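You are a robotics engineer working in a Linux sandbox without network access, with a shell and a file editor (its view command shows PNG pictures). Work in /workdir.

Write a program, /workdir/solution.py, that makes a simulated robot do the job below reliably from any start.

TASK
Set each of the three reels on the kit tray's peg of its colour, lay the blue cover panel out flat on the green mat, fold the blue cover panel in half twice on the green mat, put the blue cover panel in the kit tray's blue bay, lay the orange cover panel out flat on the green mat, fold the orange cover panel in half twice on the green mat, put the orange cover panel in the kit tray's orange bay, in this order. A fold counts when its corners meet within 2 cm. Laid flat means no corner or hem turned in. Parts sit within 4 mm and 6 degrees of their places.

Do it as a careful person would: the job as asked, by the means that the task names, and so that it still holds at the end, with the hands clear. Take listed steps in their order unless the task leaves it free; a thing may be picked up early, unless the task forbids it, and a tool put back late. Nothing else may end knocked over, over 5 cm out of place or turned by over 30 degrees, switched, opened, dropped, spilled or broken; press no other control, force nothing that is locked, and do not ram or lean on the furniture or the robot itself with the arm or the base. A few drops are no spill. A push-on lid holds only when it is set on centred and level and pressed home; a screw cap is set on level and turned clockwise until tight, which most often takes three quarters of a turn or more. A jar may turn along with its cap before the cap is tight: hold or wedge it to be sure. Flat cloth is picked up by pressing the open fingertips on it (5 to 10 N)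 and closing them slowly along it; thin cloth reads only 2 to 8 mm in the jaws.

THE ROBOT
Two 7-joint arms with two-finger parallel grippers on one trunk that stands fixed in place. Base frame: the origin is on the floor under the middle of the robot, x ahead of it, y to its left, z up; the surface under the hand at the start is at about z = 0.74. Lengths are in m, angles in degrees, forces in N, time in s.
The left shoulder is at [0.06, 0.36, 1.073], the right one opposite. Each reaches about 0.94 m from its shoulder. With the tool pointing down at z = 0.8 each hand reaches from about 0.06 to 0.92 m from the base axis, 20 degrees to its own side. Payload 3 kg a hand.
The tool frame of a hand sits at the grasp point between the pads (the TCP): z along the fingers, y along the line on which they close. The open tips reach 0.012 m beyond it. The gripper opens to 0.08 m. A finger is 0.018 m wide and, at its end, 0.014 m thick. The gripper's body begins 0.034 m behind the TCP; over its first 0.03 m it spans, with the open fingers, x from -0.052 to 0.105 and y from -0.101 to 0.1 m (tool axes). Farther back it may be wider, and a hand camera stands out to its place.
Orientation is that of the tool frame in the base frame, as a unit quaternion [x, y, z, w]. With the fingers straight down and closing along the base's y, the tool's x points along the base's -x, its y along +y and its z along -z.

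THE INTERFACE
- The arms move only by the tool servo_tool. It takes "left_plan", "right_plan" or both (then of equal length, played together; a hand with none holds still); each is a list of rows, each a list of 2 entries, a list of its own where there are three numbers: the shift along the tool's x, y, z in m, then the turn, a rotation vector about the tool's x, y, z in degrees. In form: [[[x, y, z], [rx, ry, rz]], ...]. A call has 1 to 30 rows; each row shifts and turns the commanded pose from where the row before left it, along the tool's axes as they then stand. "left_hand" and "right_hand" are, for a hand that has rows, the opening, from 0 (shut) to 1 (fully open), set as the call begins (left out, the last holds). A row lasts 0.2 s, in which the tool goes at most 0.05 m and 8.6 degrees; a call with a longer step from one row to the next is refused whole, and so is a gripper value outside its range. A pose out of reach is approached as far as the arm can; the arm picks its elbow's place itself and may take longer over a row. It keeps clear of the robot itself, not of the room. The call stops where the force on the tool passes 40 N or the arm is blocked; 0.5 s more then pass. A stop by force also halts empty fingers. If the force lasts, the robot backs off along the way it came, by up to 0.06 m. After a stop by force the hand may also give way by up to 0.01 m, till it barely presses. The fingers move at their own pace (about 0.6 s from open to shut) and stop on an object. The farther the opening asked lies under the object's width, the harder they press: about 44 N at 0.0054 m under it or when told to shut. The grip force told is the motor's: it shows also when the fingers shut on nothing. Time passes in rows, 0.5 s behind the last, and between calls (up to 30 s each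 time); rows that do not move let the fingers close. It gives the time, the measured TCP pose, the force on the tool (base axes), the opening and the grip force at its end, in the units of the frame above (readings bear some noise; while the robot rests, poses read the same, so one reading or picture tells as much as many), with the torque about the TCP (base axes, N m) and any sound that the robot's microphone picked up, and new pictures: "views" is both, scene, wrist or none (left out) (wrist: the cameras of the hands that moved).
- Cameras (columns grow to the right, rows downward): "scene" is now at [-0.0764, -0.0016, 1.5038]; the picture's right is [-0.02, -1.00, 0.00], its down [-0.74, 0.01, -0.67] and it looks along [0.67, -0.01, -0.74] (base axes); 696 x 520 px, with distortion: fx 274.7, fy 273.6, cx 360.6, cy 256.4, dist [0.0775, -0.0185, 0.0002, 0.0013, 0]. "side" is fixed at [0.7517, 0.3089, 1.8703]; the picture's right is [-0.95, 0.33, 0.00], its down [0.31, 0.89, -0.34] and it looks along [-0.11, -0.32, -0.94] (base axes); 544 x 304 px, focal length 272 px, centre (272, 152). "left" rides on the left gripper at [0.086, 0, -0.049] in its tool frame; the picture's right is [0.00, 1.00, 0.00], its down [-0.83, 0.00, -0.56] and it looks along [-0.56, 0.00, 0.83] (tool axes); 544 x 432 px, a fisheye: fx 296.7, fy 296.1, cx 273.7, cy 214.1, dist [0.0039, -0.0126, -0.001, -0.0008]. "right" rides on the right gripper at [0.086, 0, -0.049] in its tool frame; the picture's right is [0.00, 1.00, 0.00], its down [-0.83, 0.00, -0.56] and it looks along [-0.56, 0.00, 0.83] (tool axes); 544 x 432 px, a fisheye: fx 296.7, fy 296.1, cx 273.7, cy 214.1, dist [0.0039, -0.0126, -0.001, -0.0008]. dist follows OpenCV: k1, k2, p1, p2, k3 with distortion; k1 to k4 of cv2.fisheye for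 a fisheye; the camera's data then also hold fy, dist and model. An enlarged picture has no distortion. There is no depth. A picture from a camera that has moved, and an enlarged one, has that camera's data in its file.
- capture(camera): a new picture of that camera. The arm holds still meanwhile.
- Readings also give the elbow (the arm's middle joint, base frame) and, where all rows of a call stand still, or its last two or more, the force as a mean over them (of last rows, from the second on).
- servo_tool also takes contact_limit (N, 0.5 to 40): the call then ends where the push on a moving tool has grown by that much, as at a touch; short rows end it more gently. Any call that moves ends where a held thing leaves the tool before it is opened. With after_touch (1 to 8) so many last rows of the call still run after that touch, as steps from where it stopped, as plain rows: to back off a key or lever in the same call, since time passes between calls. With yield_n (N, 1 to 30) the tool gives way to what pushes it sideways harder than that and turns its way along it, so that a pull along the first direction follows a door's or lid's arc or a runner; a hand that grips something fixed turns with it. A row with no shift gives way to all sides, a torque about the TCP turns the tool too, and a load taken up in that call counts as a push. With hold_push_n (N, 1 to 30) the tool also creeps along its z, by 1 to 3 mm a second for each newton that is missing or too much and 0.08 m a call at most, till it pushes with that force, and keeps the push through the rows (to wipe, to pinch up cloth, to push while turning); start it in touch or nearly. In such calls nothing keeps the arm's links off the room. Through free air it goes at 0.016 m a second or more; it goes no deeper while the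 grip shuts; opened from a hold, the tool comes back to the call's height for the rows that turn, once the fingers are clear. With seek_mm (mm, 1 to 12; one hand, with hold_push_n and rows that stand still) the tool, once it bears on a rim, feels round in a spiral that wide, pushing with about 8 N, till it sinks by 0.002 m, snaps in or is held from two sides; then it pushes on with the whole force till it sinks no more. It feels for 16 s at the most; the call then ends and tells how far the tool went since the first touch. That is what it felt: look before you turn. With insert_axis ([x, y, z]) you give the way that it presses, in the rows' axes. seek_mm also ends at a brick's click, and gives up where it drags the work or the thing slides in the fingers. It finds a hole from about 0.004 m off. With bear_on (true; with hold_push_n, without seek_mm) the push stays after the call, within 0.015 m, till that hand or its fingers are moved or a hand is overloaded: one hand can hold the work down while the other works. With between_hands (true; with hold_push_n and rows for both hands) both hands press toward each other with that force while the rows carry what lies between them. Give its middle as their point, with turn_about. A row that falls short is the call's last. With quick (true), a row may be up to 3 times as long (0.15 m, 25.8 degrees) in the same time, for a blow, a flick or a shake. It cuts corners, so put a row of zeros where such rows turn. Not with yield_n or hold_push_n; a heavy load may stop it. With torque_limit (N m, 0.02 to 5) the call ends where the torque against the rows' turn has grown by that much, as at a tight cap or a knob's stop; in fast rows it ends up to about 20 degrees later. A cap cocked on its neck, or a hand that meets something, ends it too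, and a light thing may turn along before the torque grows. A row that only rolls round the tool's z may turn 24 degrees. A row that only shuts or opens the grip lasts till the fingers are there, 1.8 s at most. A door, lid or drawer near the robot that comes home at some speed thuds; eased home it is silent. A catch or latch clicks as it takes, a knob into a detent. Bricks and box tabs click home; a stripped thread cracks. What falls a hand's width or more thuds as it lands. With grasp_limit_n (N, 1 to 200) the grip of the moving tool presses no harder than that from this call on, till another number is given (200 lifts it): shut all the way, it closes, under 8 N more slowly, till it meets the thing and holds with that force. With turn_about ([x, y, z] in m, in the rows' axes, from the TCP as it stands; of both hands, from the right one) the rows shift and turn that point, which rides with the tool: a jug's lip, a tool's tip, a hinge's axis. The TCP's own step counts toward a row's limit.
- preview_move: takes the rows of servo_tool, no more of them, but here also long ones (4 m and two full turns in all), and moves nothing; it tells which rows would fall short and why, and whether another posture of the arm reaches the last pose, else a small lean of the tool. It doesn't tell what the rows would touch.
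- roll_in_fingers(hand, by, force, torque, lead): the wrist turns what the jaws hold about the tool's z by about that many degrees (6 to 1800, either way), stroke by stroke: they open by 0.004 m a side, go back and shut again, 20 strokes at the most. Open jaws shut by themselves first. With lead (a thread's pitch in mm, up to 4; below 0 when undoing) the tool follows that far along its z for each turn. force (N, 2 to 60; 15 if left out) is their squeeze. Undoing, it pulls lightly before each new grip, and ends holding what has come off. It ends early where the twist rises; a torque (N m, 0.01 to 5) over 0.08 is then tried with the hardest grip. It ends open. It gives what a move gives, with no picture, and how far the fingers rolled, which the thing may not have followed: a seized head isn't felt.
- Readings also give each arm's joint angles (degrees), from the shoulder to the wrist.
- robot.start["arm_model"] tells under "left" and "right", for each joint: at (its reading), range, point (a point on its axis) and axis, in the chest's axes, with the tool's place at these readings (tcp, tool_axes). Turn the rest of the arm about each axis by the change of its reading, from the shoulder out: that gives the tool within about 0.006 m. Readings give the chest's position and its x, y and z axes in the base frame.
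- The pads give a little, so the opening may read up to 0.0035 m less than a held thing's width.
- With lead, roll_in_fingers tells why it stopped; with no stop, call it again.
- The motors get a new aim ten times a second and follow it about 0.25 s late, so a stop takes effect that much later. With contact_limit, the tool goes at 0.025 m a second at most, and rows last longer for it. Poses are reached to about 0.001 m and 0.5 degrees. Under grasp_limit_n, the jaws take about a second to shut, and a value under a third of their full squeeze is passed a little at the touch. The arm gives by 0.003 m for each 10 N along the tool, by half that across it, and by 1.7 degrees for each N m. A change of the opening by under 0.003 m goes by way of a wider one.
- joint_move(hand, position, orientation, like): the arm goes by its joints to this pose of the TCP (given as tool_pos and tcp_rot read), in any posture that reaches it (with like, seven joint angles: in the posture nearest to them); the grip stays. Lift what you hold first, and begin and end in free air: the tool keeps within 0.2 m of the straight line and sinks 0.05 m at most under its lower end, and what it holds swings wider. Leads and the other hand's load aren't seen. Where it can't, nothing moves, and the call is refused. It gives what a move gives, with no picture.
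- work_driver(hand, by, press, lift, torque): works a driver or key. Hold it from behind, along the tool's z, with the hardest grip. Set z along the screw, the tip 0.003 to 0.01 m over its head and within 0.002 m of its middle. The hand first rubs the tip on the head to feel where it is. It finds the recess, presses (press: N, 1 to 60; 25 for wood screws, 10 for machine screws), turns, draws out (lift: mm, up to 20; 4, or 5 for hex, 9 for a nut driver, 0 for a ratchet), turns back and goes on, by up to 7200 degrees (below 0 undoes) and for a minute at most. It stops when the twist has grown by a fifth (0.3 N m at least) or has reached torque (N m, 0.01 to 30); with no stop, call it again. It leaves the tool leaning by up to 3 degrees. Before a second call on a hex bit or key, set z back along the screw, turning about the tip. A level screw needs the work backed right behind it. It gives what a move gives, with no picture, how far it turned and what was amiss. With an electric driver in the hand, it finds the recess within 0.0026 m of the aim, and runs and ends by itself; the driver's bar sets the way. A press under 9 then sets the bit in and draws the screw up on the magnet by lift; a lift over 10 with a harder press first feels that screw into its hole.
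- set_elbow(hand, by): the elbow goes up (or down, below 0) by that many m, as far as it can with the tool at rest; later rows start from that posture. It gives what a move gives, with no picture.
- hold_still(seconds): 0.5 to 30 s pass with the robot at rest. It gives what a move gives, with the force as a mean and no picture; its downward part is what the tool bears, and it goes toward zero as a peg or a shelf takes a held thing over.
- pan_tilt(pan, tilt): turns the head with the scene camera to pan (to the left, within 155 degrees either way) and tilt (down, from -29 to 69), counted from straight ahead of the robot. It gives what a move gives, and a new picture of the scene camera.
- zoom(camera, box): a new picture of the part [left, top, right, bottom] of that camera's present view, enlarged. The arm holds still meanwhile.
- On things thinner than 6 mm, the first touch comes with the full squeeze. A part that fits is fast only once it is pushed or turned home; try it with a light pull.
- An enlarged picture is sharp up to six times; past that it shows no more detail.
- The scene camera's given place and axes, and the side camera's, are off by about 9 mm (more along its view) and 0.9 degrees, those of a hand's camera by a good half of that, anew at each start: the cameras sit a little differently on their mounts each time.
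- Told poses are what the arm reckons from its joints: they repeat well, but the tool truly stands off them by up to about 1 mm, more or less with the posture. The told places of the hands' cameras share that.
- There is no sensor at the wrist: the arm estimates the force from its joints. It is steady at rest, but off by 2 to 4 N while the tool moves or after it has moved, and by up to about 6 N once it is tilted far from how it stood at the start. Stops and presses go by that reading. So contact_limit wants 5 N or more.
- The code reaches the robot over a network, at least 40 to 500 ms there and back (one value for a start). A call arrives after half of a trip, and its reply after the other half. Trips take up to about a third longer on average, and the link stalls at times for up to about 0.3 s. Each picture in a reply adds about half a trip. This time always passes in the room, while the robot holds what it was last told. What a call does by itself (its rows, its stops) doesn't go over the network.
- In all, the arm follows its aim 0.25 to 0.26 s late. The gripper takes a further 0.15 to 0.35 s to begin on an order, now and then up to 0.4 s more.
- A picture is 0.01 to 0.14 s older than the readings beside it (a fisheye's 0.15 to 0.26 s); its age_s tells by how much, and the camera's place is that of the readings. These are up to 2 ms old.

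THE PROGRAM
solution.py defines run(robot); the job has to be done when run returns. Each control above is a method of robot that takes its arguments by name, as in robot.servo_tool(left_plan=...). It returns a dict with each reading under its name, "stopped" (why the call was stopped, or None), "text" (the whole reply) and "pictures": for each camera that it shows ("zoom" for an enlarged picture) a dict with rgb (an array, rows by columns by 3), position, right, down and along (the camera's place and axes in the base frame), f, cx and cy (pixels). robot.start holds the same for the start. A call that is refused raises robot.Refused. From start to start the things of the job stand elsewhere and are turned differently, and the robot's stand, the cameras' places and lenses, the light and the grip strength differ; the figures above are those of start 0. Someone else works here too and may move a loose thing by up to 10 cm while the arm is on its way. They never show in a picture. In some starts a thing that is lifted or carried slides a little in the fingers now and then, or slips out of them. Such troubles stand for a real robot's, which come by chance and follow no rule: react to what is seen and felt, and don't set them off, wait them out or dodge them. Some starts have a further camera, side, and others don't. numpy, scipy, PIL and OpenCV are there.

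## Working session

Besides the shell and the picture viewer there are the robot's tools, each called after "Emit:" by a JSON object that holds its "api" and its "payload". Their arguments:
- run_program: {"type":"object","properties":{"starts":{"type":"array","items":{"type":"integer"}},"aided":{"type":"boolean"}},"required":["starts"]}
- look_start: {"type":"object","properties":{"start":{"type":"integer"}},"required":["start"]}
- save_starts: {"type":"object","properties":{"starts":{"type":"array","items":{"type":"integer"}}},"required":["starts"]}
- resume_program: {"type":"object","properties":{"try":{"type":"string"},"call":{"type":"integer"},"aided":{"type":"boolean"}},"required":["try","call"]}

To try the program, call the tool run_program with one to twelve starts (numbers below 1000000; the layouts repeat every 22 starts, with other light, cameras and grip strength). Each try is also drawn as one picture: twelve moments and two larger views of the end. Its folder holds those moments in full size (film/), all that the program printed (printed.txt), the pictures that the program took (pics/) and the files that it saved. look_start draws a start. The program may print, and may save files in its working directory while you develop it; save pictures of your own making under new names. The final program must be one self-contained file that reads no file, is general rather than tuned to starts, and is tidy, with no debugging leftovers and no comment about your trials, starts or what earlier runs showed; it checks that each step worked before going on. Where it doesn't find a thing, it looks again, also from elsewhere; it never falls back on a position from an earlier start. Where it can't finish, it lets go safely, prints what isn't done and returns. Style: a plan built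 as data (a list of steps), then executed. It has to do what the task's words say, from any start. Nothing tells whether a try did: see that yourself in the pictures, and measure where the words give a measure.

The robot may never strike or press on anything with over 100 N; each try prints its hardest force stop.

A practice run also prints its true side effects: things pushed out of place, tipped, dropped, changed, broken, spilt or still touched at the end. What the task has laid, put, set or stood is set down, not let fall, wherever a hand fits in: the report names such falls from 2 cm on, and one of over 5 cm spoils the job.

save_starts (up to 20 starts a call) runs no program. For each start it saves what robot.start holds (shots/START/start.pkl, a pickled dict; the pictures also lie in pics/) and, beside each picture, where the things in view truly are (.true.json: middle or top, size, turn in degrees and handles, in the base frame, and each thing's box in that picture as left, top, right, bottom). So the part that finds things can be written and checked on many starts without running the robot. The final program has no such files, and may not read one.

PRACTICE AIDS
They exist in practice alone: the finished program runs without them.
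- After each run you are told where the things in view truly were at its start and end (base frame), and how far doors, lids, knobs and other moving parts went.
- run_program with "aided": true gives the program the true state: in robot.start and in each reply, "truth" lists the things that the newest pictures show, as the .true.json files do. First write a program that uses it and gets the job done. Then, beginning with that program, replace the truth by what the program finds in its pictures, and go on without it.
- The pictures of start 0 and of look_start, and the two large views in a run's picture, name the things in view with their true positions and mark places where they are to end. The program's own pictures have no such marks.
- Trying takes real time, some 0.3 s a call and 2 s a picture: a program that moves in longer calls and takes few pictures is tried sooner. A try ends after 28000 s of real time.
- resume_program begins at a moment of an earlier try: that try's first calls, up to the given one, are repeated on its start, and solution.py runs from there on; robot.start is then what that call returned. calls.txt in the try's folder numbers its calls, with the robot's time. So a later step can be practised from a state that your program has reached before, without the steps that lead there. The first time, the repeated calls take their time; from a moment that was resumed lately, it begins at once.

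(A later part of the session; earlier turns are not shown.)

```bash
cd /workdir && cat src/g_cloth.py src/z_plan.py
```

```text
def see_panel(bench, colour, whole_table=True, hint=0.0):
    """The panel's outline by the head camera: anywhere left of the tray, or more exactly on the mat."""
    low, high = (bench.mat - (0.25, 0.24), bench.table[1]) if whole_table else (bench.mat - 0.22, bench.mat + 0.22)
    sheet = find_sheet(bench.eyes.head(low, high), colour, low, high, hint)
    if sheet is None:
        raise Trouble(f'the {colour} panel is not to be seen')
    return sheet


def see_from_above(bench, colour, xy, hint):
    """The outline of a folded panel, free of the error that its thickness causes in a slanting view."""
    yaw = wrap(hint + 90, easy_yaw('right', xy), 180)
    xy = SHOULDER['right'] + unit(xy - SHOULDER['right']) * min(reach('right', xy), 0.7)
    sheet = find_sheet(bench.eyes.above('right', xy, 0.28, yaw), colour, xy - 0.24, xy + 0.24, hint, MAT_Z + 0.003)
    if sheet is None:
        raise Trouble(f'the {colour} panel is not to be seen')
    return sheet


def sink(arms, depths, rows):
    arms.play({hand: np.linspace(arms.at(hand), raised(arms.at(hand), -depth), rows + 1) for hand, depth in depths.items()}, rest=2)


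def press(arms, touches, jaws, force):
    """Sets the open fingertips down in the poses where they just touch, and loads them with that force."""
    arms.move({hand: [raised(q, 0.05), raised(q, 0.02)] for hand, q in touches.items()}, jaws=jaws)
    arms.move({hand: [raised(q, 0.007), raised(q, 0.002)] for hand, q in touches.items()})
    sink(arms, {hand: arms.at(hand)[2] - q[2] + force * GIVE for hand, q in touches.items()}, 5)
    for _ in range(2):
        if any(abs(arms.push(hand) - force) > 2.8 for hand in touches):
            sink(arms, {hand: np.clip((force - arms.push(hand)) * GIVE, -0.001, 0.002) for hand in touches}, 2)


def slide(bench, sheet, goal, turn, beyond=0.0):
    """Presses two fingertips on a flat panel, as far ahead as can be, and draws it along. Tells whether there was a way."""
    arms, shift, things = bench.arms, goal - sheet.middle, bench.obstacles()
    ahead = heading(shift)
    follow = lambda xy: np.array([sheet.middle + s * shift + turned(xy - sheet.middle, s * turn) for s in np.linspace(0, 1, 9)])
    options = []
    for x, y, yaw in itertools.product(np.arange(-0.15, 0.151, 0.01), np.arange(-0.15, 0.151, 0.01), (0, 90)):
        spot = sheet.middle + turned((x, y), sheet.yaw)
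        off = turned(spot - sheet.middle, -ahead) - (min(0.17, 2 * length(shift)), 0)
        options.append((length(off * (1, 2)) + 0.03 * abs(towards(sheet.yaw + yaw + 90) @ towards(ahead)), spot, sheet.yaw + yaw))
    best = (np.inf, None, None)
    for cost, spot, yaw in sorted(options, key=lambda option: option[0]):
        if cost > best[0]:
            break
        tips = [spot + side * 0.047 * towards(yaw + 90) for side in (1, -1)]
        tracks = np.concatenate([follow(tip) for tip in tips])
        level = bench.on_mat(tracks)
        if (level.min() < 0.011 and level.max() > -0.011 or tracks[:, 0].min() < max(beyond, bench.table[0, 0] + 0.02)
                or min(map(sheet.inside, tips)) < 0.015):
            continue
        for hand, half in itertools.product(HANDS, (0, 180)):
            way = [pose(xy, bench.floor(tips[0]) + TIP + LAYER, yaw + half + turn * i / 8) for i, xy in enumerate(follow(spot))]
            reaches = [reach(hand, q) for q in way]
            outward = level.min() > 0 and reaches[-1] > reaches[0]
            extra = max(0, 0.56 - min(reaches)) * (3 if outward else 0.3) + twist(hand, way[4]) / 1e4
            if (cost + extra < best[0] and max(reaches) < REACH and max(twist(hand, q) for q in way) < 140
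                    and min(clearance(q, things) for q in way) > 0.008):
                best = cost + extra, hand, way
    _, hand, way = best
    if hand is None:
        return False
    arms.alone(hand, pose(way[0], 0.86, way[0][3]), jaws=0.08)
    press(arms, {hand: way[0]}, 0.08, 6)
    arms.glide({hand: [pose(way[-1], arms.at(hand)[2], way[-1][3])]}, step=0.012, turn=3, hold_push_n=7)
    arms.park([hand])
    return True


def bring(bench, sheet, goal, beyond=0.0):
    """Slides the panel to that place, square to the mat, or as much of the way as the hands can."""
    turn = wrap(-sheet.yaw + 90 * (sheet.size[0] > sheet.size[1]), 0, 180)
    if not any(slide(bench, sheet, sheet.middle + share * (goal - sheet.middle), share * turn, beyond) for share in (1, 0.7, 0.4)):
        raise Trouble('there is no way to slide the panel')


def pinch(bench, touches, jaws=0.055, force=8):
    """Gathers a pleat of one layer between the fingertips."""
    arms = bench.arms
    press(arms, touches, jaws, force)
    bench.picked.update(touches)
    arms.wait(touches, 1, jaws=0, grasp_limit_n=1.5 * force)
    arms.wait(touches, 2, jaws=0, grasp_limit_n=200)
    if not all(0.0008 < arms.width(hand) < 0.016 for hand in touches):
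        raise Trouble('the fingers did not get hold of the cloth')


def draw_onto_mat(bench, sheet):
    """Turns up the middle of the edge that lies along the mat, and draws the panel over the mat's rim by it."""
    arms = bench.arms
    edge = sheet.edge(sheet.middle, -90)
    hand = 'right' if reach('right', edge) < REACH else 'left'
    hold = Hold(edge, sheet.yaw + 90, sheet.yaw, 0, TABLE_Z)
    peel(bench, {hand: hold}, PEEL_SINGLE, 0.044)
    end = Hold(bench.mat - (0, PANEL[1] / 2 + 0.006), 90, 0, 0)
    arms.go(hand, hold.pose(0.024, 0.016), hold.pose(-0.07, 0.016), step=0.01)
    arms.go(hand, end.pose(0.07, 0.015), end.pose(0.02, 0.006, 10), step=0.02)
    arms.wait([hand], 1, jaws=0.008)
    bench.picked.clear()
    arms.go(hand, end.pose(0.012, 0.010, 5), end.pose(-0.003, 0.02), step=0.008, jaws=0.035)
    arms.park()


def lay_flat(bench, colour):
    """Draws the panel from its place on the table onto the mat, till it lies there open and square."""
    arms, mat = bench.arms, bench.mat
    arms.park()
    for _ in range(3 * (colour == 'blue')):
        other = see_panel(bench, 'orange')
        if (other.rim - mat)[:, 0].min() > 0.125 and bench.on_mat(other.rim).max() < 0.005:
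            break
        bring(bench, other, mat + (0.285, 0.39), beyond=mat[0] + 0.10)
    for _ in range(10):
        sheet = see_panel(bench, colour)
        x, y = sheet.middle - mat
        if bench.on_mat(sheet.rim).min() > -0.012:
            if not see_panel(bench, colour, whole_table=False).is_flat():
                raise Trouble(f'the {colour} panel does not lie open')
            return
        if bench.on_mat(sheet.rim).max() < 0.006:
            if abs(x) < 0.03 and bench.on_mat(sheet.rim).max() < -0.016:
                draw_onto_mat(bench, sheet)
            else:
                bring(bench, sheet, mat + (0, 0.405))
        elif abs(x) < 0.05 and y < 0.335:
            bring(bench, sheet, mat)
        else:
            bring(bench, sheet, mat + (-0.015, min(y, 0.315)))
    raise Trouble(f'the {colour} panel does not come onto the mat')


def fold_once(bench, colour):
    """Lifts the panel by both ends of its middle line and lays it down doubled, the crease to the right."""
    arms, mat = bench.arms, bench.mat
    arms.park()
    sheet = see_panel(bench, colour, whole_table=False)
    if sheet.area < 0.93 * PANEL.prod():
        raise Trouble(f'the {colour} panel does not lie open')
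    near, far = (sheet.edge(sheet.middle + shift * towards(sheet.yaw + 90), sheet.yaw + way) - TUNE['inset'] * towards(sheet.yaw + way)
                 for way, shift in zip((180, 0), TUNE['aim']))
    middle, half, line = (near + far) / 2, length(far - near) / 2, heading(far - near)
    far_hand = 'right' if reach('left', near) > 0.43 else 'left'

    def hands(xy, z, yaw=0.0):
        ends = {hand: yaw + 180 * (hand != far_hand) for hand in HANDS}
        return {hand: pose(xy + half * towards(way), z, way + 180, -8) for hand, way in ends.items()}

    def both(*stages, **options):
        arms.move({hand: [stage[hand] for stage in stages] for hand in HANDS}, **options)

    arms.travel(hands(middle, 0.87, line), jaws=0.055)
    pinch(bench, hands(middle, MAT_Z + LAYER + tip_height(8), line))
    handy = np.clip(np.interp(mat[0], (0.44, 0.59), (0, -0.06)), mat[1] - 0.08, mat[1] + 0.09)
    end = np.array([mat[0] + 0.003, handy - PANEL[1] / 4])
    both(hands(middle, 0.80, line), *(hands(end + (0, y), z) for y, z in
                                      ((0.07, 0.915), (0.21, 0.92), (0.17, 0.885), (0.04, 0.78), (0, 0.765))), step=0.025)
    bench.let_go(HANDS, jaws=0.06)
    arms.park()
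    bench.cloth = see_from_above(bench, colour, end + (0, PANEL[1] / 4), 0)
    if not 0.45 < bench.cloth.area / PANEL.prod() < 0.56:
        raise Trouble('the first fold is poor')


def peel(bench, holds, way, jaws):
    """One finger of each hand pushes the edge up and over, with all its layers; then the other finger shuts on it."""
    arms = bench.arms
    poses = lambda spot, gap: {hand: hold.pose(*spot, gap) for hand, hold in holds.items()}
    touches = poses(way[0], jaws)
    arms.park([hand for hand in HANDS if hand not in holds])
    arms.travel({hand: raised(q, 0.11, -0.05 * (len(holds) - 1) * towards(q[3])) for hand, q in touches.items()}, jaws=jaws)
    press(arms, touches, jaws, 4)
    sunk = {hand: arms.at(hand)[2] - q[2] for hand, q in touches.items()}
    for spot in way[1:]:
        arms.glide({hand: [raised(q, sunk[hand] * (spot[1] == 0))] for hand, q in poses(spot, jaws).items()}, step=0.004, turn=4)
    bench.picked.update(poses(way[-1], 0))
    for gap in jaws * np.array([0.75, 0.5, 0.25, 0]):
        arms.play({hand: [poses(way[-1], gap + jaws / 4)[hand], q] for hand, q in poses(way[-1], gap).items()},
                  rest=1, jaws=gap, grasp_limit_n=200)
    arms.wait(holds, 2, jaws=0)
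    if not all(0.0008 < arms.width(hand) < 0.008 for hand in holds):
        raise Trouble('the fingers did not get hold of the cloth')


def fold_again(bench, colour):
    """Takes the doubled panel's far edge in both hands and lays it over onto the near edge."""
    arms, sheet = bench.arms, bench.cloth
    far, near = sheet.corners[2:]
    left = sheet.edge(far + turned((-0.05, -0.020), sheet.yaw), sheet.yaw)
    right = sheet.edge(left + turned((-0.05, -0.131), sheet.yaw), sheet.yaw)
    holds = {'left': Hold(left, sheet.yaw + 180, sheet.yaw - 90, 0), 'right': Hold(right, sheet.yaw + 180, sheet.yaw + 90, -26)}
    peel(bench, holds, PEEL_HEM, 0.044)
    end, aside = turned(near - far, -sheet.yaw - 180) - (TUNE['end'], TUNE['aside'])

    def both(*stages, **options):
        arms.move({hand: [hold.pose(*stage, aside=aside * min(1, 1.3 * stage[0] / end)) for stage in stages]
                   for hand, hold in holds.items()}, rest=1, **options)

    up = TUNE['rise']
    for stages in ([(0.045, 0.042 + up / 2, 8), (0.100, 0.100 + up, 0)], [(end / 2, end / 2 + up / 2, 0)], [(end - 0.08, 0.086, 0)], [(end - 0.025, 0.034, -4)],
                   [(end - 0.008, 0.014, -8), (end, 0.006, -10)]):
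        both(*stages, step=TUNE['step'])
    both((end, 0.006, -10), jaws=0.008)
    both((end + 0.004, 0.012, -5), (end + 0.018, 0.025, 0), step=0.008, jaws=0.035)
    bench.picked.clear()
    both((end + 0.018, 0.06, 0), (end / 2, 0.13, 0))
    bench.cloth = see_from_above(bench, colour, near + turned((0.07, -0.085), sheet.yaw), 0)
    if not 0.21 < bench.cloth.area / PANEL.prod() < 0.3:
        raise Trouble('the second fold is poor')


def stow(bench, colour):
    """Takes the folded panel by its first crease and trails it into its bay."""
    arms = bench.arms
    bench.overview()
    packet = see_from_above(bench, colour, bench.cloth.middle, 0)
    trail = best_trail(bench, bench.tray, colour, packet.middle, packet.yaw - 90)
    if trail is None:
        raise Trouble(f'the hand has no room at the {colour} bay')
    turn = packet.yaw - 90 - trail.out
    middle = packet.middle + turned((packet.local(packet.rim)[:, 0].max() - packet.size[0] / 2, 0), packet.yaw)
    hold = Hold(packet.edge(middle + turned(trail.shift, turn), packet.yaw - 90), packet.yaw + 90, trail.yaw + turn, trail.pitch)
    peel(bench, {'right': hold}, PEEL_CREASE, 0.05)
    high = hold.pose(0.144, HANGING + 0.076, 0)
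    arms.go('right', hold.pose(0.064, 0.046, 0), hold.pose(0.144, HANGING + 0.006, 0), high, step=0.025)
    arms.go('right', pose(trail.way[0], high[2], trail.yaw, trail.pitch), step=0.025)
    arms.go('right', *trail.way, step=0.018, rest=1)
    arms.wait(['right'], 1, jaws=0.01)
    bench.picked.clear()
    arms.go('right', *trail.leave, step=0.008, jaws=0.03)
    arms.lift(['right'], 0.86)
    bench.cloth = see_from_above(bench, colour, bench.tray.place((0, BAY_AT[colour])), trail.out + 90)


def make_plan():
    """The job as a list of steps: what is to be done, by which function, with which arguments."""
    plan = [('find the mat', Bench.find_mat, ())]
    plan += [(f'set reel {number} of {len(REELS)} on its peg', set_reel, ()) for number in range(1, len(REELS) + 1)]
    plan += [('make room on the mat', clear_mat, ())]
    for colour in ('blue', 'orange'):
        plan += [(f'lay the {colour} panel out flat on the mat', lay_flat, (colour,)),
                 (f'fold the {colour} panel in half', fold_once, (colour,)),
                 (f'fold the {colour} panel in half again', fold_again, (colour,)),
                 (f'put the {colour} panel in its bay', stow, (colour,))]
    return plan + [('put the tray back', return_tray, ())]


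def carry_out(bench, name, action, arguments, attempts=4):
    for _ in range(attempts):
        try:
            action(bench, *arguments)
            return True
        except Trouble as trouble:
            print(f'{name}: {trouble}')
            bench.recover()
    return False


def run(robot):
    bench = Bench(robot)
    plan = make_plan()
    for number, step in enumerate(plan):
        if not carry_out(bench, *step):
            print('Not done:', '; '.join(name for name, _, _ in plan[number:]))
            break
    else:
        print('The job is done.')
    carry_out(bench, 'clear the hands', lambda b: b.arms.park(), (), 2)
```

```bash
cd /workdir && cat src/c_find.py src/d_bench.py src/e_reels.py src/f_tray.py
```

```text
class Tray:
    """The tray's pose. Its x runs along the pegs, its y from the blue bay to the orange one."""

    def __init__(self, middle, yaw):
        self.middle, self.yaw = np.asarray(middle, float), yaw

    def place(self, points):
        return self.middle + turned(points, self.yaw)

    def local(self, xy):
        return turned(np.asarray(xy) - self.middle, -self.yaw)

    def peg(self, colour):
        return self.place((PEG_AT[colour], 0))

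    def corners(self):
        return self.place(TRAY_HALF * SQUARE)

    def walls(self):
        corners = self.corners()
        return np.concatenate([np.linspace(a, b, 20, endpoint=False) for a, b in zip(corners, np.roll(corners, 1, 0))])

    def apart(self, other):
        return np.linalg.norm(self.corners() - other.corners(), axis=1).max()

    def gap(self, xy):
        """How far outside the tray's walls a point is."""
        return (np.abs(self.local(xy)) - TRAY_HALF).max(-1)


def bay_marks(view, low, high, rise, grain):
    """The thin blue and orange lines that a view shows, as masks of a chart of the bays' floor."""
    chart = Chart(view, low, high, BAY_Z + rise, grain)
    masks = {colour: chart.mask(colour) for colour in BAY_AT}
    return chart, {colour: mask & ~cv2.dilate(chart.opened(mask, 0.016), chart.disc(0.008)) for colour, mask in masks.items()}


def search_tray(view, low, high):
    """A rough pose: where the two coloured frames on the bays' floor match best."""
    chart, masks = bay_marks(view, low, high, 0, 0.002)
    masks = {colour: cv2.resize(mask.astype(np.float32), None, fx=1 / 3, fy=1 / 3, interpolation=cv2.INTER_AREA)
             for colour, mask in masks.items()}
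    best = (-1, None)
    for yaw in range(0, 360, 3):
        match = 0
        for colour, mask in masks.items():
            frame = np.zeros((81, 81), np.float32)
            corners = turned(BAY_MARK_HALF * SQUARE + (0, BAY_AT[colour]), yaw) / 0.006 + 40
            cv2.polylines(frame, [np.int32(np.round(corners))], True, 1)
            match = match + np.sqrt(np.abs(cv2.filter2D(mask, -1, cv2.blur(frame, (2, 2)), borderType=cv2.BORDER_CONSTANT)))
        _, most, _, spot = cv2.minMaxLoc(match)
        if most > best[0]:
            best = most, Tray(chart.low + 0.006 * np.array(spot), yaw)
    return best[1]


def fit_tray(view, near, rise):
    """The exact pose close to a rough one, or None if the frames are not there."""
    chart, masks = bay_marks(view, near.middle - 0.24, near.middle + 0.24, rise, 0.001)
    xy = np.concatenate([chart.xy[mask > 0][::5] for mask in masks.values()])
    bays = np.concatenate([np.tile((0, BAY_AT[colour]), (len(chart.xy[mask > 0][::5]), 1)) for colour, mask in masks.items()])
    beyond = lambda guess: np.abs(Tray(guess[:2], guess[2]).local(xy) - bays) - BAY_MARK_HALF
    guess = np.array([*near.middle, near.yaw])
    for band in (0.02, 0.008, 0.005):
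        close = np.abs(beyond(guess).max(1)) < band
        sides = beyond(guess)[close].argmax(1)
        if min(np.sum(sides == 0), np.sum(sides == 1)) < 120:
            return None
        guess = least_squares(lambda g: beyond(g)[close].max(1), guess, loss='soft_l1', f_scale=0.003, x_scale=[1, 1, 400]).x
    off = np.abs(beyond(guess).max(1))
    return Tray(guess[:2], guess[2]) if np.sum(off < 0.005) > 0.85 * np.sum(off < 0.015) else None


def reel_shows(view, colour, xy, foot):
    """Whether an upright reel's white top and, unless seen from right above, its coloured side are at that place."""
    radius, height = REELS[colour]
    top = view.colours(at_height(xy + ring(0.66 * radius, 24)[None], foot + height))
    white = top.min(-1)
    if white.min() < 0.55 * np.percentile(top.max(-1), 75) or white.min() < 45:
        return False
    sight = view.place - (*xy, foot + height)
    if np.hypot(*sight[:2]) < 0.55 * sight[2]:
        return True
    facing = xy + np.array([0.92 * radius * towards(heading(sight) + a) for a in (-25, 0, 25)])
    side = view.colours(np.stack([at_height(facing, foot + share * height) for share in (0.3, 0.45, 0.6)]))
    return tinted(side, colour).mean() > 0.65


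def find_reel(view, colour, low, high, foot):
    """The middle of an upright reel, by the dark bore in its white top, or None."""
    chart = Chart(view, np.asarray(low) - 0.02, np.asarray(high) + 0.02, foot + REELS[colour][1], 0.001)
    white = cv2.GaussianBlur(chart.rgb.min(-1), (0, 0), 1.5)
    around = np.min([np.roll(white, np.int32(np.round(step)), (0, 1)) for step in ring(11)], 0)
    depth = ((around - white) / (around + 20))[20:-20, 20:-20]
    peaks = np.argwhere((depth > 0.2) & (depth == cv2.dilate(depth, chart.disc(0.02))))
    for row, column in sorted(peaks + 20, key=lambda p: -depth[p[0] - 20, p[1] - 20]):
        patch = np.s_[row - 9:row + 10, column - 9:column + 10]
        dark = np.clip(0.7 * around[row, column] + 0.3 * white[row, column] - white[patch], 0, None) * chart.disc(0.018)
        xy = np.average(chart.xy[patch].reshape(-1, 2), 0, np.minimum(dark, 0.5 * dark.max()).ravel())
        if reel_shows(view, colour, xy, foot):
            return xy
    return None


class Sheet:
    """The outline of a panel, flat or folded, taken as a four-cornered thing turned about as hinted."""

    def __init__(self, rim, hint=0.0):
        self.rim = rim
        self.area = cv2.contourArea(np.float32(rim))
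        yaw = wrap(cv2.minAreaRect(np.float32(rim))[2], hint, 90)
        self.corners = rim[np.argmax(turned(rim, -yaw) @ SQUARE.T, 0)]
        self.middle = self.corners.mean(0)
        self.yaw = heading(self.corners[[1, 2]].sum(0) - self.corners[[0, 3]].sum(0))
        self.size = np.ptp(self.local(rim), axis=0)

    def local(self, xy):
        return turned(np.asarray(xy) - self.middle, -self.yaw)

    def inside(self, xy):
        """How far within the outline a point is."""
        return cv2.pointPolygonTest(np.float32(self.rim), tuple(map(float, xy)), True)

    def edge(self, start, direction):
        """Where a line from a point within leaves the outline."""
        local = turned(self.rim - start, -direction)
        return start + local[np.abs(local[:, 1]) < 0.004, 0].max() * towards(direction)

    def is_flat(self):
        """Spread to its full size, with all four corners out."""
        diagonals = np.linalg.norm(self.corners[:2] - self.corners[2:], axis=1)
        return (self.area > 0.965 * PANEL.prod() and diagonals.sum() > 2 * length(PANEL) - 0.014
                and self.size.prod() < 1.2 * PANEL.prod())


def find_sheet(view, colour, low, high, hint=0.0, z=MAT_Z + LAYER):
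    """The largest patch of that colour, or None if it is too small to be a panel."""
    chart = Chart(view, low, high, z, 0.001)
    mask = chart.closed(chart.mask(colour), 0.004)
    rims = chart.outlines(mask & cv2.dilate(chart.opened(mask, 0.014), chart.disc(0.010)))
    return Sheet(rims[0], hint) if rims and cv2.contourArea(np.float32(rims[0])) > 0.008 else None


class Bench:
    """The robot at the table, and what it knows of the things there."""

    def __init__(self, robot):
        self.arms = Arms(robot)
        self.eyes = Eyes(self.arms)
        self.mat = self.table = self.tray = self.tray_home = None
        self.reels = {}  # colour: where it stands on the table
        self.mounted = set()
        self.cloth = None  # the outline of the panel in work, as last seen
        self.picked = {}  # hand: the pose in which it took what it holds
        self.looks = 0

    def find_mat(self):
        if self.looks:
            self.eyes.wide = self.arms.call('pan_tilt', pan=8 * (-1) ** self.looks, tilt=48)['pictures']['scene']
        self.looks += 1
        self.mat = self.eyes.calibrate(rise=0.03 * (self.looks - 1))
        self.table = self.mat + TABLE_FROM_MAT
        self.arms.middle = self.mat[1]

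    def on_mat(self, xy):
        """How far within the mat's edge a point is."""
        return (MAT_HALF - np.abs(np.asarray(xy)[..., :2] - self.mat)).min(-1)

    def floor(self, xy):
        return MAT_Z if self.on_mat(xy) > 0 else TABLE_Z

    def rise(self, tray):
        """By how much the mat lifts the tray."""
        return (MAT_Z - TABLE_Z) * min(1.0, 3 * np.mean(self.on_mat(tray.walls()) > 0))

    def overview(self):
        """Looks over the whole table and finds the tray."""
        self.arms.park()
        view = self.eyes.head(*self.table)
        if not (self.track_tray(view, 0.3) if self.tray else None):
            self.tray = search_tray(view, *self.table)
            if not self.track_tray(view, 0.3):
                raise Trouble('the tray is not to be seen')
        return view

    def track_tray(self, view, within=0.04):
        """Renews the tray's pose: by its two thread reels once they are on, as panels will hide the frames."""
        rise, tray = self.rise(self.tray), None
        if {'blue', 'orange'} <= self.mounted:
            blue, orange = (find_reel(view, colour, self.tray.peg(colour) - within, self.tray.peg(colour) + within, STRIP_Z + rise)
                            for colour in ('blue', 'orange'))
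            if blue is not None and orange is not None and abs(length(orange - blue) - 2 * PEG_AT['orange']) < 0.008:
                tray = Tray((blue + orange) / 2, heading(orange - blue))
        tray = tray or fit_tray(view, self.tray, rise)
        self.tray = tray or self.tray
        return tray is not None

    def obstacles(self, without=None, tray=None):
        """The highest points of what stands on the table, and the room's wall at its right end."""
        tray = tray or self.tray
        points = [at_height(tray.walls(), STRIP_Z + 0.002),
                  at_height(np.linspace(self.table[0], (self.table[1, 0], self.table[0, 1]), 24) - (0, 0.015), 0.9)]
        for colour, (radius, height) in REELS.items():
            points.append(at_height(tray.peg(colour) + ring(radius if colour in self.mounted else 0.004), PEG_Z + 0.008))
            if colour in self.reels and colour != without:
                points.append(at_height(self.reels[colour] + ring(radius), MAT_Z + height))
        return np.concatenate(points)

    def let_go(self, hands, jaws=0.08, z=0.86):
        self.arms.wait(hands, 1, jaws=jaws)
        self.picked = {hand: q for hand, q in self.picked.items() if hand not in hands}
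        self.arms.lift(hands, z)

    def recover(self):
        """After trouble: sets down what is still held where it was taken, and clears the hands."""
        held = {hand: q for hand, q in self.picked.items() if self.arms.width(hand) > 0.0008}
        if held:
            heights = {hand: max(self.arms.at(hand)[2] - q[2], 0.006) for hand, q in held.items()}
            self.arms.glide({hand: [raised(q, heights[hand]), raised(q, 0.012)] for hand, q in held.items()}, step=0.025)
            self.arms.glide({hand: [raised(q, 0.001)] for hand, q in held.items()}, contact_limit=6)
        for hand in HANDS:
            if hand in self.picked or self.arms.at(hand)[2] < 0.85:
                self.let_go([hand], jaws=self.arms.width(hand) + 0.02)


def spot_reels(bench):
    """Looks the table over for the reels that are not on their pegs yet."""
    view = bench.overview()
    bench.reels = {}
    for colour in REELS.keys() - bench.mounted:
        xy = find_reel(view, colour, *bench.table, TABLE_Z + 0.001)
        if xy is not None:
            bench.reels[colour] = xy


def grip_depth(colour):
    return 0.16 * REELS[colour][1]


def take_reel(bench, hand, colour, grip):
    """Hovers, finds the reel anew with the hand's camera and shuts the jaws round its top."""
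    arms, (radius, height) = bench.arms, REELS[colour]
    back = -attitude(grip).apply((0, 0, 1))[:2]
    arms.alone(hand, raised(grip, 0.105, 0.08 * back), jaws=0.08)
    xy = find_reel(bench.eyes.camera(hand), colour, grip[:2] - 0.025, grip[:2] + 0.025, bench.floor(grip))
    if xy is None:
        raise Trouble(f'the {colour} reel is no longer where it was')
    grip = pose(xy, *grip[2:])
    arms.go(hand, raised(grip, 0.032, 0.02 * back))
    if arms.feel(hand, grip):
        raise Trouble(f'the hand met something on its way to the {colour} reel')
    arms.wait([hand], 3, jaws=0, grasp_limit_n=200)
    if abs(arms.width(hand) - 2 * radius) > 0.005:
        raise Trouble(f'the jaws missed the {colour} reel')
    bench.picked[hand] = arms.at(hand)
    return arms.at(hand)


def free_spot(bench, colour, fits):
    """A place for a reel, clear of everything else, near where it is now and within the right hand's easy reach."""
    view = bench.eyes.head(*bench.table)
    chart = Chart(view, *bench.table, MAT_Z, 0.01)
    cloth = cv2.dilate(chart.opened(chart.mask('blue') | chart.mask('orange'), 0.08), chart.disc(0.10))
    things = bench.obstacles(without=colour)[:, :2]
    spots = chart.xy[6:-6, 6:-6][cloth[6:-6, 6:-6] == 0]
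    for xy in sorted(spots, key=lambda xy: length(xy - bench.reels[colour]) + 10 * max(0, reach('right', xy) - REACH + 0.02)):
        if (0.4 < reach('right', xy) < reach('right', bench.reels[colour]) - 0.02 and abs(bench.on_mat(xy)) > 0.032
                and bench.tray.gap(xy) > 0 and np.linalg.norm(things - xy, axis=1).min() > 0.07 and fits(xy)):
            return xy
    raise Trouble('there is no free place on the table')


def fetch_reel(bench, colour):
    """Brings a far reel nearer, with the fingers stretched out toward it."""
    arms, xy, height = bench.arms, bench.reels[colour], REELS[colour][1]
    hand = 'right' if reach('right', xy) < max(0.86, reach('left', xy)) else 'left'
    out = heading(xy - SHOULDER[hand])
    pitch = float(np.interp(reach(hand, xy), [REACH, 0.83, 0.87], [10, 25, 38]))
    things = bench.obstacles(without=colour)
    grip = max((pose(xy, bench.floor(xy) + height - 0.011, out + 180 + aside, pitch) for aside in (0, -12, 12, -24, 24)),
               key=lambda q: min(clearance(q, things), 0.012) - (twist(hand, q) > 150))
    spot = free_spot(bench, colour, lambda to: reach(hand, to) < max(REACH, reach(hand, xy) - 0.01)
                     and clearance(pose(to, *grip[2:]), things) > 0.008)
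    grip = take_reel(bench, hand, colour, grip)
    down = pose(spot, grip[2] + bench.floor(spot) - bench.floor(grip), *grip[3:])
    direct = all(np.linalg.norm(things[:, :2] - q[:2], axis=1).min() > 0.06 and clearance(raised(q, 0.012), things) > 0.01
                 for q in np.linspace(grip, down, 12))
    over = 0.015 if direct else 0.09
    arms.go(hand, raised(grip, over, -0.015 * towards(out)), raised(down, over), raised(down, 0.012), step=0.03)
    arms.feel(hand, raised(down, -0.001))
    bench.let_go([hand])
    bench.reels[colour] = spot


def mount_reel(bench, colour):
    """Takes an upright reel from above and lowers it over its peg."""
    arms, xy, height = bench.arms, bench.reels[colour], REELS[colour][1]
    below = height - grip_depth(colour)
    yaw = wrap(bench.tray.yaw, easy_yaw('right', bench.tray.middle), 180)
    things = bench.obstacles(without=colour)
    grip = max((pose(xy, bench.floor(xy) + below, easy_yaw('right', xy) + turn) for turn in range(-135, 136, 15)),
               key=lambda q: min(clearance(q, things), 0.02) - 1e-5 * abs(q[3] - yaw))
    grip = take_reel(bench, 'right', colour, grip)
    above = lambda gap: pose(bench.tray.peg(colour), PEG_Z + below + gap, yaw)
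    arms.go('right', pose(grip, PEG_Z + below + 0.035, grip[3]), above(0.06), step=0.035)
    if not bench.track_tray(bench.eyes.camera('right')):
        raise Trouble('the tray is no longer where it was')
    arms.go('right', above(0.018))
    seated = above(STRIP_Z - PEG_Z - 0.004)
    for spiral in (6, 10, None):
        arms.feel('right', pose(arms.at('right'), *seated[2:]))
        if arms.at('right')[2] < seated[2] + 0.024:
            break
        if not spiral:
            arms.go('right', above(0.04))
            raise Trouble(f'the {colour} reel does not go over its peg')
        arms.wait(['right'], 3, hold_push_n=8, seek_mm=spiral)
    bench.let_go(['right'], z=0.90)
    view = bench.eyes.camera('right')
    bench.track_tray(view)
    if not reel_shows(view, colour, bench.tray.peg(colour), STRIP_Z + bench.rise(bench.tray)):
        raise Trouble(f'the {colour} reel does not sit on its peg')
    bench.mounted.add(colour)
    del bench.reels[colour]


def set_reel(bench):
    """Sets the nearest of the loose reels on its peg."""
    spot_reels(bench)
    if not bench.reels:
        raise Trouble('no reel is to be seen on the table')
    colour = min(bench.reels, key=lambda c: reach('right', bench.reels[c]))
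    while reach('right', bench.reels[colour]) > REACH:
        fetch_reel(bench, colour)
    mount_reel(bench, colour)


class Hold:
    """A hand at an edge of the cloth, steered by the tip of the finger that comes from outside."""

    def __init__(self, edge, inward, yaw, pitch, floor=MAT_Z):
        self.edge, self.inward, self.yaw, self.pitch, self.floor = edge, inward, yaw, pitch, floor

    def pose(self, along, up, lean=0.0, jaws=0.0, aside=0.0):
        side = np.sign(towards(self.yaw + 90) @ towards(self.inward))
        z = self.floor + up + tip_height(self.pitch) - TIP * math.cos(math.radians(self.pitch))
        q = pose(self.edge + turned((along, aside), self.inward), z, self.yaw, self.pitch, -side * lean)
        q[:3] += attitude(q).apply((0, side * jaws / 2, -TIP))
        return q


class Trail:
    """A way for the right hand to draw a hanging panel along a bay till it lies there."""

    def __init__(self, bench, tray, colour, back, facing, pitch, shift):
        away = tray.yaw + 90 * np.sign(BAY_AT[colour])
        self.out, self.yaw, self.pitch = tray.yaw + back, away + facing, pitch
        self.shift = shift * towards(away)
        end = tray.place((0, BAY_AT[colour])) + self.shift + (HANGING - 0.088) * towards(self.out)
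        at = Hold(end, self.out + 180, self.yaw, pitch, BAY_Z + bench.rise(tray)).pose
        self.way = [at(HANGING + 0.03, HANGING + 0.03), at(HANGING, HANGING + 0.008), at(HANGING - 0.04, HANGING - 0.02),
                    at(0.03, 0.04), at(0, 0.008)]
        self.leave = [at(-0.004, 0.012), at(-0.012, 0.03)]


def best_trail(bench, tray, colour, packet, crease, margin=0.0):
    """The easiest way into a bay for a panel that lies at that place, with its crease facing that way; or None."""
    things = bench.obstacles(tray=tray)
    things = things[things[:, 2] > 0.78]
    best = (np.inf, None)
    for back, (facing, pitch, shift) in itertools.product((0, 180), ((180, 0, 0), (180, 15, 0), (0, 20, 0), (0, 12, 0.012), (0, 0, 0.026))):
        trail = Trail(bench, tray, colour, back, facing, pitch, shift)
        pick = pose(packet + 0.085 * towards(crease), 0, trail.yaw + crease - trail.out, pitch)
        poses = [trail.way[0], *trail.way[-2:], trail.leave[-1]]
        twists = [twist('right', q) for q in (pick, *poses)]
        cost = max(0, max(twists) - 100) / 50 + abs(pitch) / 50 + shift / 0.04 + abs(wrap(crease - trail.out)) / 300
        if (cost < best[0] and max(twists) < 152 and all(0.29 + margin < stretch('right', q) < REACH + 0.012 - margin for q in poses)
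                and min(clearance(q, things) for q in poses) > 0.006 and min(clearance(q, things[:24]) for q in poses) > margin):
            best = cost, trail
    return best[1]


def tray_suits(bench, tray, margin):
    """Whether the tray, standing so, leaves the mat to the panels and the hand room at both bays."""
    return ((np.abs(tray.walls() - bench.mat) - PANEL / 2).max(1).min() > margin
            and all(best_trail(bench, tray, colour, bench.mat - (0.07, 0), -90, margin / 2) for colour in BAY_AT))


def shift_tray(bench, goal):
    """Takes the tray by the wall that leads, lifts that side a little and draws the tray to the goal."""
    arms, start = bench.arms, bench.tray
    turn = wrap(goal.yaw - start.yaw)
    stages = [Tray(start.middle + s * (goal.middle - start.middle), start.yaw + s * turn) for s in np.linspace(0, 1, 7)]
    holds = [((0, side * (TRAY_HALF[1] - 0.0015)), 90 * side) for side in (1, -1)]
    holds += [((side * (TRAY_HALF[0] - 0.0015), y), 90 - 90 * side) for side in (1, -1) for y in (-0.115, 0.115)]
    z = STRIP_Z - 0.003
    way = lambda spot, yaw: [pose(tray.place(spot), z, tray.yaw + yaw) for tray in stages]

    def cost(spot, out, yaw):
        poses = way(spot, yaw)
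        tall = [bench.obstacles(tray=tray) for tray in stages]
        cramped = any(reach('right', q) > REACH or reach('right', q) < 0.3 or twist('right', q) > 145
                      or clearance(q, things[things[:, 2] > 0.78]) < 0.008 for q, things in zip(poses, tall))
        lead = unit(poses[-1][:2] - poses[0][:2] + 1e-6) @ unit(poses[3][:2] - stages[3].middle)
        return 10 * cramped - lead + twist('right', poses[3]) / 1000

    spot, out, yaw = min(((spot, out, out + half) for spot, out in holds for half in (90, -90)), key=lambda hold: cost(*hold))
    arms.alone('right', raised(way(spot, yaw)[0], 0.16), jaws=0.026)
    if bench.track_tray(bench.eyes.camera('right')):
        stages[0] = bench.tray
    poses = way(spot, yaw)
    outside = 0.004 * towards(start.yaw + out)
    arms.go('right', raised(poses[0], 0.025, outside))
    if arms.feel('right', raised(poses[0], 0, outside)):
        raise Trouble("the hand met something at the tray's wall")
    arms.go('right', poses[0], rest=2, jaws=0, grasp_limit_n=200)
    if not 0.0008 < arms.width('right') < 0.007:
        raise Trouble("the jaws missed the tray's wall")
    stopped = arms.glide({'right': [raised(q, 0.007) for q in poses]}, step=0.015, turn=4)
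    arms.glide({'right': [pose(arms.at('right'), z, arms.at('right')[3])]}, step=0.005)
    bench.let_go(['right'], jaws=0.016)
    bench.tray = start if stopped else goal
    bench.overview()


def clear_mat(bench):
    """If the tray is in the way, moves it by as little as will do."""
    bench.overview()
    for _ in range(3):
        if tray_suits(bench, bench.tray, 0.012):
            return
        bench.tray_home = bench.tray_home or bench.tray
        moves = itertools.product(np.arange(-0.1, 0.21, 0.02), np.arange(-0.3, 0.05, 0.01), range(-96, 97, 8))
        goals = sorted((Tray(bench.tray.middle + (x, y), bench.tray.yaw + turn) for x, y, turn in moves), key=bench.tray.apart)
        on_table = lambda tray: np.all((tray.corners() > bench.table[0] + 0.015) & (tray.corners() < bench.table[1]))
        goal = next((tray for tray in goals if on_table(tray) and tray_suits(bench, tray, 0.035)), None)
        if goal:
            shift_tray(bench, goal)
    if not tray_suits(bench, bench.tray, 0.0):
        raise Trouble('the tray is still in the way')


def return_tray(bench):
    if bench.tray_home:
        bench.overview()
        for _ in range(3):
            if bench.tray.apart(bench.tray_home) > 0.025:
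                shift_tray(bench, bench.tray_home)
        if bench.tray.apart(bench.tray_home) > 0.045:
            raise Trouble('the tray is not back in its place')
```

```bash
cd /workdir && cat dev/hook.py dev/var.py dev/y1.py dev/y5.py dev/build.sh dev/tt.sh; ls runs | tail -15; nproc; free -g; python3 -c "import mujoco" ; pip list 2>/dev/null | head -50
```

```text
# ---------------- dev hook ----------------
import pickle as _pk, sys as _sys, time as _time
TR={}; LOG=[]; DEV=dict(colour='blue',n=0,t0=_time.time(),bench=None,f=open('trace.txt','w'))
def trace(*a): print(f"[{DEV['n']} t{DEV['bench'].arms.state['time_s']:.0f} w{_time.time()-DEV['t0']:.0f}]",*a,file=DEV['f'],flush=True)
def mm(v): return ','.join(f'{x*1000:.0f}' for x in np.ravel(v))
_call=Arms.call
def _call2(self,control,**k):
    try: r=_call(self,control,**k)
    except Trouble as e: trace('REFUSED',control,k.get('hand'),str(e)[-60:]); raise
    DEV['n']+=1
    if control=='servo_tool': DEV['text']=r.get('text','')
    for t in r.get('truth') or []: TR[t['name']]=t
    if DEV['bench'] and DEV['bench'].mat is not None and 'right_elbow' in r:
        DEV['ew']=min(DEV.get('ew',9),r['right_elbow'][1]-DEV['bench'].mat[1]+0.62); DEV['ez']=min(DEV.get('ez',9),r['right_elbow'][2])
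    if control=='joint_move': trace('jm',k['hand'][0],np.round(r[k['hand']+'_joint angles']).astype(int).tolist(),r[k['hand']+'_elbow'],'err',mm(np.array(k['position'])-r[k['hand']+'_tool_pos']))
    if control=='set_elbow': trace('elbow',k['hand'],f"{k['by']:.2f}",r[k['hand']+'_elbow'])
    who=[f.f_code.co_name for f,_ in __import__('traceback').walk_stack(_sys._getframe())]
    who=[w for w in who if w not in('wrapped','call','play','glide','move','go','wait','_call2','camera','head','above','<lambda>','<genexpr>')][:3]
    if r.get('stopped') and 'feel' not in who: trace('STOP',who[0],r['stopped'][11:80],hands())
    elif 'short' in r.get('text','') : trace('SHORT',who[0],r['text'][max(0,r['text'].index('short')-80):][:200].replace(chr(10),' '))
    if 'hold_push_n' in k and 'slide' in who: trace('slid',hands())
    if control in('capture','zoom'):
        p=dict(list(r['pictures'].values())[0]); f=f"my_{DEV['n']:03d}_{who[0]}.png"; cv2.imwrite(f,p.pop('rgb')[...,::-1]); b=DEV['bench']
        LOG.append(dict(n=DEV['n'],tag=who,file=f,cam=k['camera'],pic=p,truth=r.get('truth'),errors=b.eyes.errors,mat=b.mat,state={k:v for k,v in self.state.items() if k.endswith(('_pos','_rot','_width'))}))
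        _pk.dump(LOG,open('log.pkl','wb'))
    return r
Arms.call=_call2
_init=Bench.__init__
def _init2(self,robot): _init(self,robot); DEV['bench']=self
Bench.__init__=_init2
def own(colour):
    t=TR.get(colour+' cover panel'); return (np.array(t['own_corners']),t) if t else (None,None)
def state(colour,yaw=0):
    C,t=own(colour)
    if C is None: return ''
    b=DEV['bench']; D=np.linalg.norm(C[:,None]-C[None],axis=2); top=f"top{t['top_z']*1000-742:.0f}"
    if D.max()<0.09:
        m=C.mean(0); return f"Q MAX {D.max()*1000:.0f} "+' '.join(mm([*turned(c[:2]-m[:2],-yaw),c[2]-0.742]) for c in C)+' '+top
    if D[0,1]<0.07 and D[2,3]<0.07:
        if colour=='orange': C=C[[2,3,0,1]]
        u=heading(C[2]-C[1]); return f"H near {mm(turned((C[0]-C[1])[:2],-u))} far {mm(turned((C[3]-C[2])[:2],-u))} ang {u:.1f} {top}"
    return f"F open {t['lies_open']} "+' '.join(mm(c-[*b.mat,0.742]) for c in C)+f" {top}"
def after(name,fn,owner=None):
    old=getattr(owner,name) if owner else globals()[name]
    def wrapped(*a,**k):
        try: r=old(*a,**k)
        except Trouble as e: trace(name,'TROUBLE',e,hands()); raise
        fn(r,*a,**k); return r
    setattr(owner,name,wrapped) if owner else globals().__setitem__(name,wrapped)
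def sh(s): b=DEV['bench']; return f"@{mm(s.middle-b.mat)} yaw {s.yaw:.1f} size {mm(s.size)} area {s.area/PANEL.prod():.3f}"
def hands(): a=DEV['bench'].arms; return ' '.join(f"{h[0]}:{mm(a.at(h)[:3]-[*DEV['bench'].mat,.742])} y{a.at(h)[3]:.0f} r{reach(h,a.at(h)):.2f} F{a.push(h):.0f} w{a.width(h)*1000:.1f}" for h in HANDS if a.at(h)[2]<0.9)
after('see_panel',lambda r,b,c,*a,**k: trace('see',c,sh(r),'diag',mm(np.linalg.norm(r.corners[:2]-r.corners[2:],axis=1)),'|',state(c)))
def _above(r,b,c,xy,hint):
    trace('above',c,sh(r),'|',state(c,r.yaw if hint==0 else hint))
after('see_from_above',_above)
after('press',lambda r,*a,**k: trace('press',hands()))
after('pinch',lambda r,*a,**k: trace('pinch',hands()))
def _peeled(r,b,holds,*a):
    for hd in holds: b.eyes.camera(hd)
    trace('peel',hands(),'|',rel(DEV['colour'],list(holds.values())[0].edge,list(holds.values())[0].inward))
def rel(colour,o,yaw):
    C,t=own(colour); return '' if C is None else ' '.join(mm([*turned(c[:2]-o[:2],-yaw),c[2]-.742]) for c in C)
after('peel',_peeled)
after('draw_onto_mat',lambda r,*a: trace('lifted'))
after('best_trail',lambda t,b,tray,c,p,cr,*m: m or t is None or trace(f'trail out{wrap(t.out):.0f} y{wrap(t.yaw):.0f} p{t.pitch} s{length(t.shift)*1000:.0f}'))
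after('slide',lambda r,b,s,g,t,*a,**k: trace('slide',r,'to',mm(g-b.mat),f'{t:.0f}'))
after('take_reel',lambda r,b,h,c,g: trace('take',c,hands()))
after('mount_reel',lambda r,b,c: trace('mounted',c))
after('shift_tray',lambda r,b,g: trace('tray',mm(b.tray.middle-b.mat),f'{b.tray.yaw:.0f} goal',mm(g.middle-b.mat),f'{g.yaw:.0f}',TR.get('kit tray')))
def _done(r,b,name,*a): trace('==',name,r,f"elbow-wall {DEV.pop('ew',0):.2f} elbowz {DEV.pop('ez',0):.2f}")
after('carry_out',_done)

_move=Arms.move
def _move2(self,goals,**k):
    try: _move(self,goals,**k)
    except Trouble as e: trace('MOVE',e,hands(),DEV['text'][:420].replace(chr(10),' '),[(self.state[h+'_joint angles'],self.state[h+'_elbow']) for h in goals]); raise
Arms.move=_move2


VAR = {0.6659: 0, 0.6409: 1, 0.5927: 2, 0.5776: 3, 0.5211: 4, 0.5643: 5, 0.5245: 6, 0.6151: 7, 0.6556: 8, 0.5004: 9, 0.5286: 10, 0.554: 11}
def begin(robot):
    """layout 18 without the reels: calibrated, orange aside"""
    V=VAR.get(robot.start['left_tool_pos'][0],0); bench=Bench(robot); bench.find_mat(); bench.overview(); trace('variant',V)
    bring(bench,see_panel(bench,'orange'),bench.mat+(0.285,0.39),beyond=bench.mat[0]+0.10)
    return V,bench
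def corners(bench,colour='blue'): return ' '.join(mm(c-[*bench.mat,0.740]) for c in own(colour)[0])
def tell(*a): trace('>>',*a)


def run(robot):
    bench=Bench(robot); H=int(abs(robot.start['left_tool_pos'][0])*1e4)+int(abs(robot.start['right_tool_pos'][1])*1e4)
    for name,action,args in make_plan():
        if action is lay_flat:
            DEV['colour']=args[0]; V=(H+(args[0]=='orange')*3)%4
            TUNE.update(rise=[0,0.008][V%2],end=[0.017,0.022][V//2]); trace('VARIANT',V,TUNE)
        if not carry_out(bench,name,action,args,1 if action in(fold_again,stow) else 2) and 'reel' not in name: break
    bench.arms.park(); bench.eyes.head(*bench.table); trace('END',state('blue'),'|',state('orange'))


def exc(bench,tag,cam='left'):
    bench.eyes.camera(cam); C,t=own('blue')
    tell(tag,f"eb {282-1000*length(C[2]-C[1]):.0f} et {282-1000*length(C[3]-C[0]):.0f} top {t['top_z']*1000-742:.0f} |",' '.join(mm(c-[*bench.mat,.742]) for c in C),f"w {bench.arms.width('left')*1000:.1f} {bench.arms.width('right')*1000:.1f}")

def run(robot):
    V,bench=begin(robot); arms=bench.arms
    try:
        lay_flat(bench,'blue'); fold_once(bench,'blue'); sheet=bench.cloth
        yaw=sheet.yaw; n=towards(yaw+90); C=own('blue')[0][:,:2]
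        mo=sheet.edge(C.mean(0)-0.05*n,yaw+90); mc=sheet.edge(sheet.corners[:2].mean(0)+0.05*n,yaw-90); line=heading(mo-mc); n=unit(mo-mc)
        R=lambda d,up,p: pose(mc+d*n,MAT_Z+2*LAYER+tip_height(p)+up,line,p)
        L=lambda d,up,p: pose(mo-d*n,MAT_Z+2*LAYER+tip_height(p)+up,line-180,p)
        arms.travel({'right':R(0.016,0.1,0),'left':L(-0.07,0.11,0)},jaws=0.08); arms.go('left',L(-0.07,0.035,-25)); exc(bench,'start')
        if V<6:
            w,p0=[(0.055,0),(0.08,0),(0.055,10),(0.08,10),(0.055,-12),(0.08,-12)][V]
            pinch(bench,{'right':R(0.018,0,p0)},w); exc(bench,f'pinched {w} {p0}')
            for up,p in ([(0.008,p0),(0.012,p0-12),(0.016,p0-24),(0.03,p0-24),(0.05,p0-24)] if V<4 else [(0.01,-12),(0.025,-12),(0.045,-12),(0.07,-12),(0.1,-12)]):
                arms.go('right',R(0.018,up,p),step=0.01,turn=4); exc(bench,f'up {up} {p}')
        elif V<10:
            w0,w,step,up=[(0.055,0.045,0.03,0.002),(0.07,0.06,0.03,0.002),(0.07,0.035,0.02,0.003),(0.07,0.05,0.04,0.0)][V-6]
            pinch(bench,{'right':R(0.018,0,0)},w0); exc(bench,f'pinched {w0} {w} {step} {up}'); d=0.018
            while d<0.14:
                arms.go('right',R(d,0.004,0),jaws=w); d+=step
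                if d>0.1: arms.go('left',L(-0.07-(d-0.1),0.035,-25))
                arms.go('right',R(d,0.006,0),R(d,up,0),step=0.015); arms.wait(['right'],3,jaws=0,grasp_limit_n=12); arms.wait(['right'],1,jaws=0,grasp_limit_n=200)
                exc(bench,f'walk {d:.3f}')
        else:
            w=[0.055,0.04][V-10]
            q=L(0.010,-LAYER,-12); arms.go('left',raised(q,0.06)); arms.go('right',R(-0.03,0.1,-10))
            pinch(bench,{'left':q},w); exc(bench,f'strip {w}')
            arms.go('left',raised(q,0.004),jaws=0.03); exc(bench,'opened')
            arms.go('left',L(0.022,0.004,-12),L(0.022,0.001,-12),step=0.008); exc(bench,'slid'); arms.wait(['left'],3,jaws=0,grasp_limit_n=12); arms.wait(['left'],1,jaws=0,grasp_limit_n=200); exc(bench,'clamped')
            arms.go('left',L(0.022,0.03,-12),step=0.01); exc(bench,'lifted')
    except Trouble as t: tell('trouble',t)
#!/bin/bash
# build.sh [extra dev files...]   (none: the final program)
cd /workdir; cat src/[a-z]_*.py "$@" > solution.py; python3 -m py_compile solution.py && python3 -m pyflakes solution.py 2>/dev/null | head; wc -l solution.py
#!/bin/bash
# tt.sh run pattern [width]: trace lines of the layout-18 variants, in variant order
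cd /workdir; for s in 18 40 62 84 106 128 150 172 194 216 238 260; do f=runs/${1}_start$s/trace.txt; [ -f $f ] && { echo "== $s $(grep -o 'variant [0-9]*' $f)"; grep -E "$2" $f | sed -E 's/^\[[0-9]+ t[0-9]+ w[0-9]+\] (>> )?//' | cut -c1-${3:-170}; }; done
066_start40
066_start62
066_start84
067_start106
067_start128
067_start150
067_start172
067_start18
067_start194
067_start216
067_start238
067_start260
067_start40
067_start62
067_start84
2
               total        used        free      shared  buff/cache   available
Mem:               3           0           3           0           0           3
Swap:              0           0           0
```

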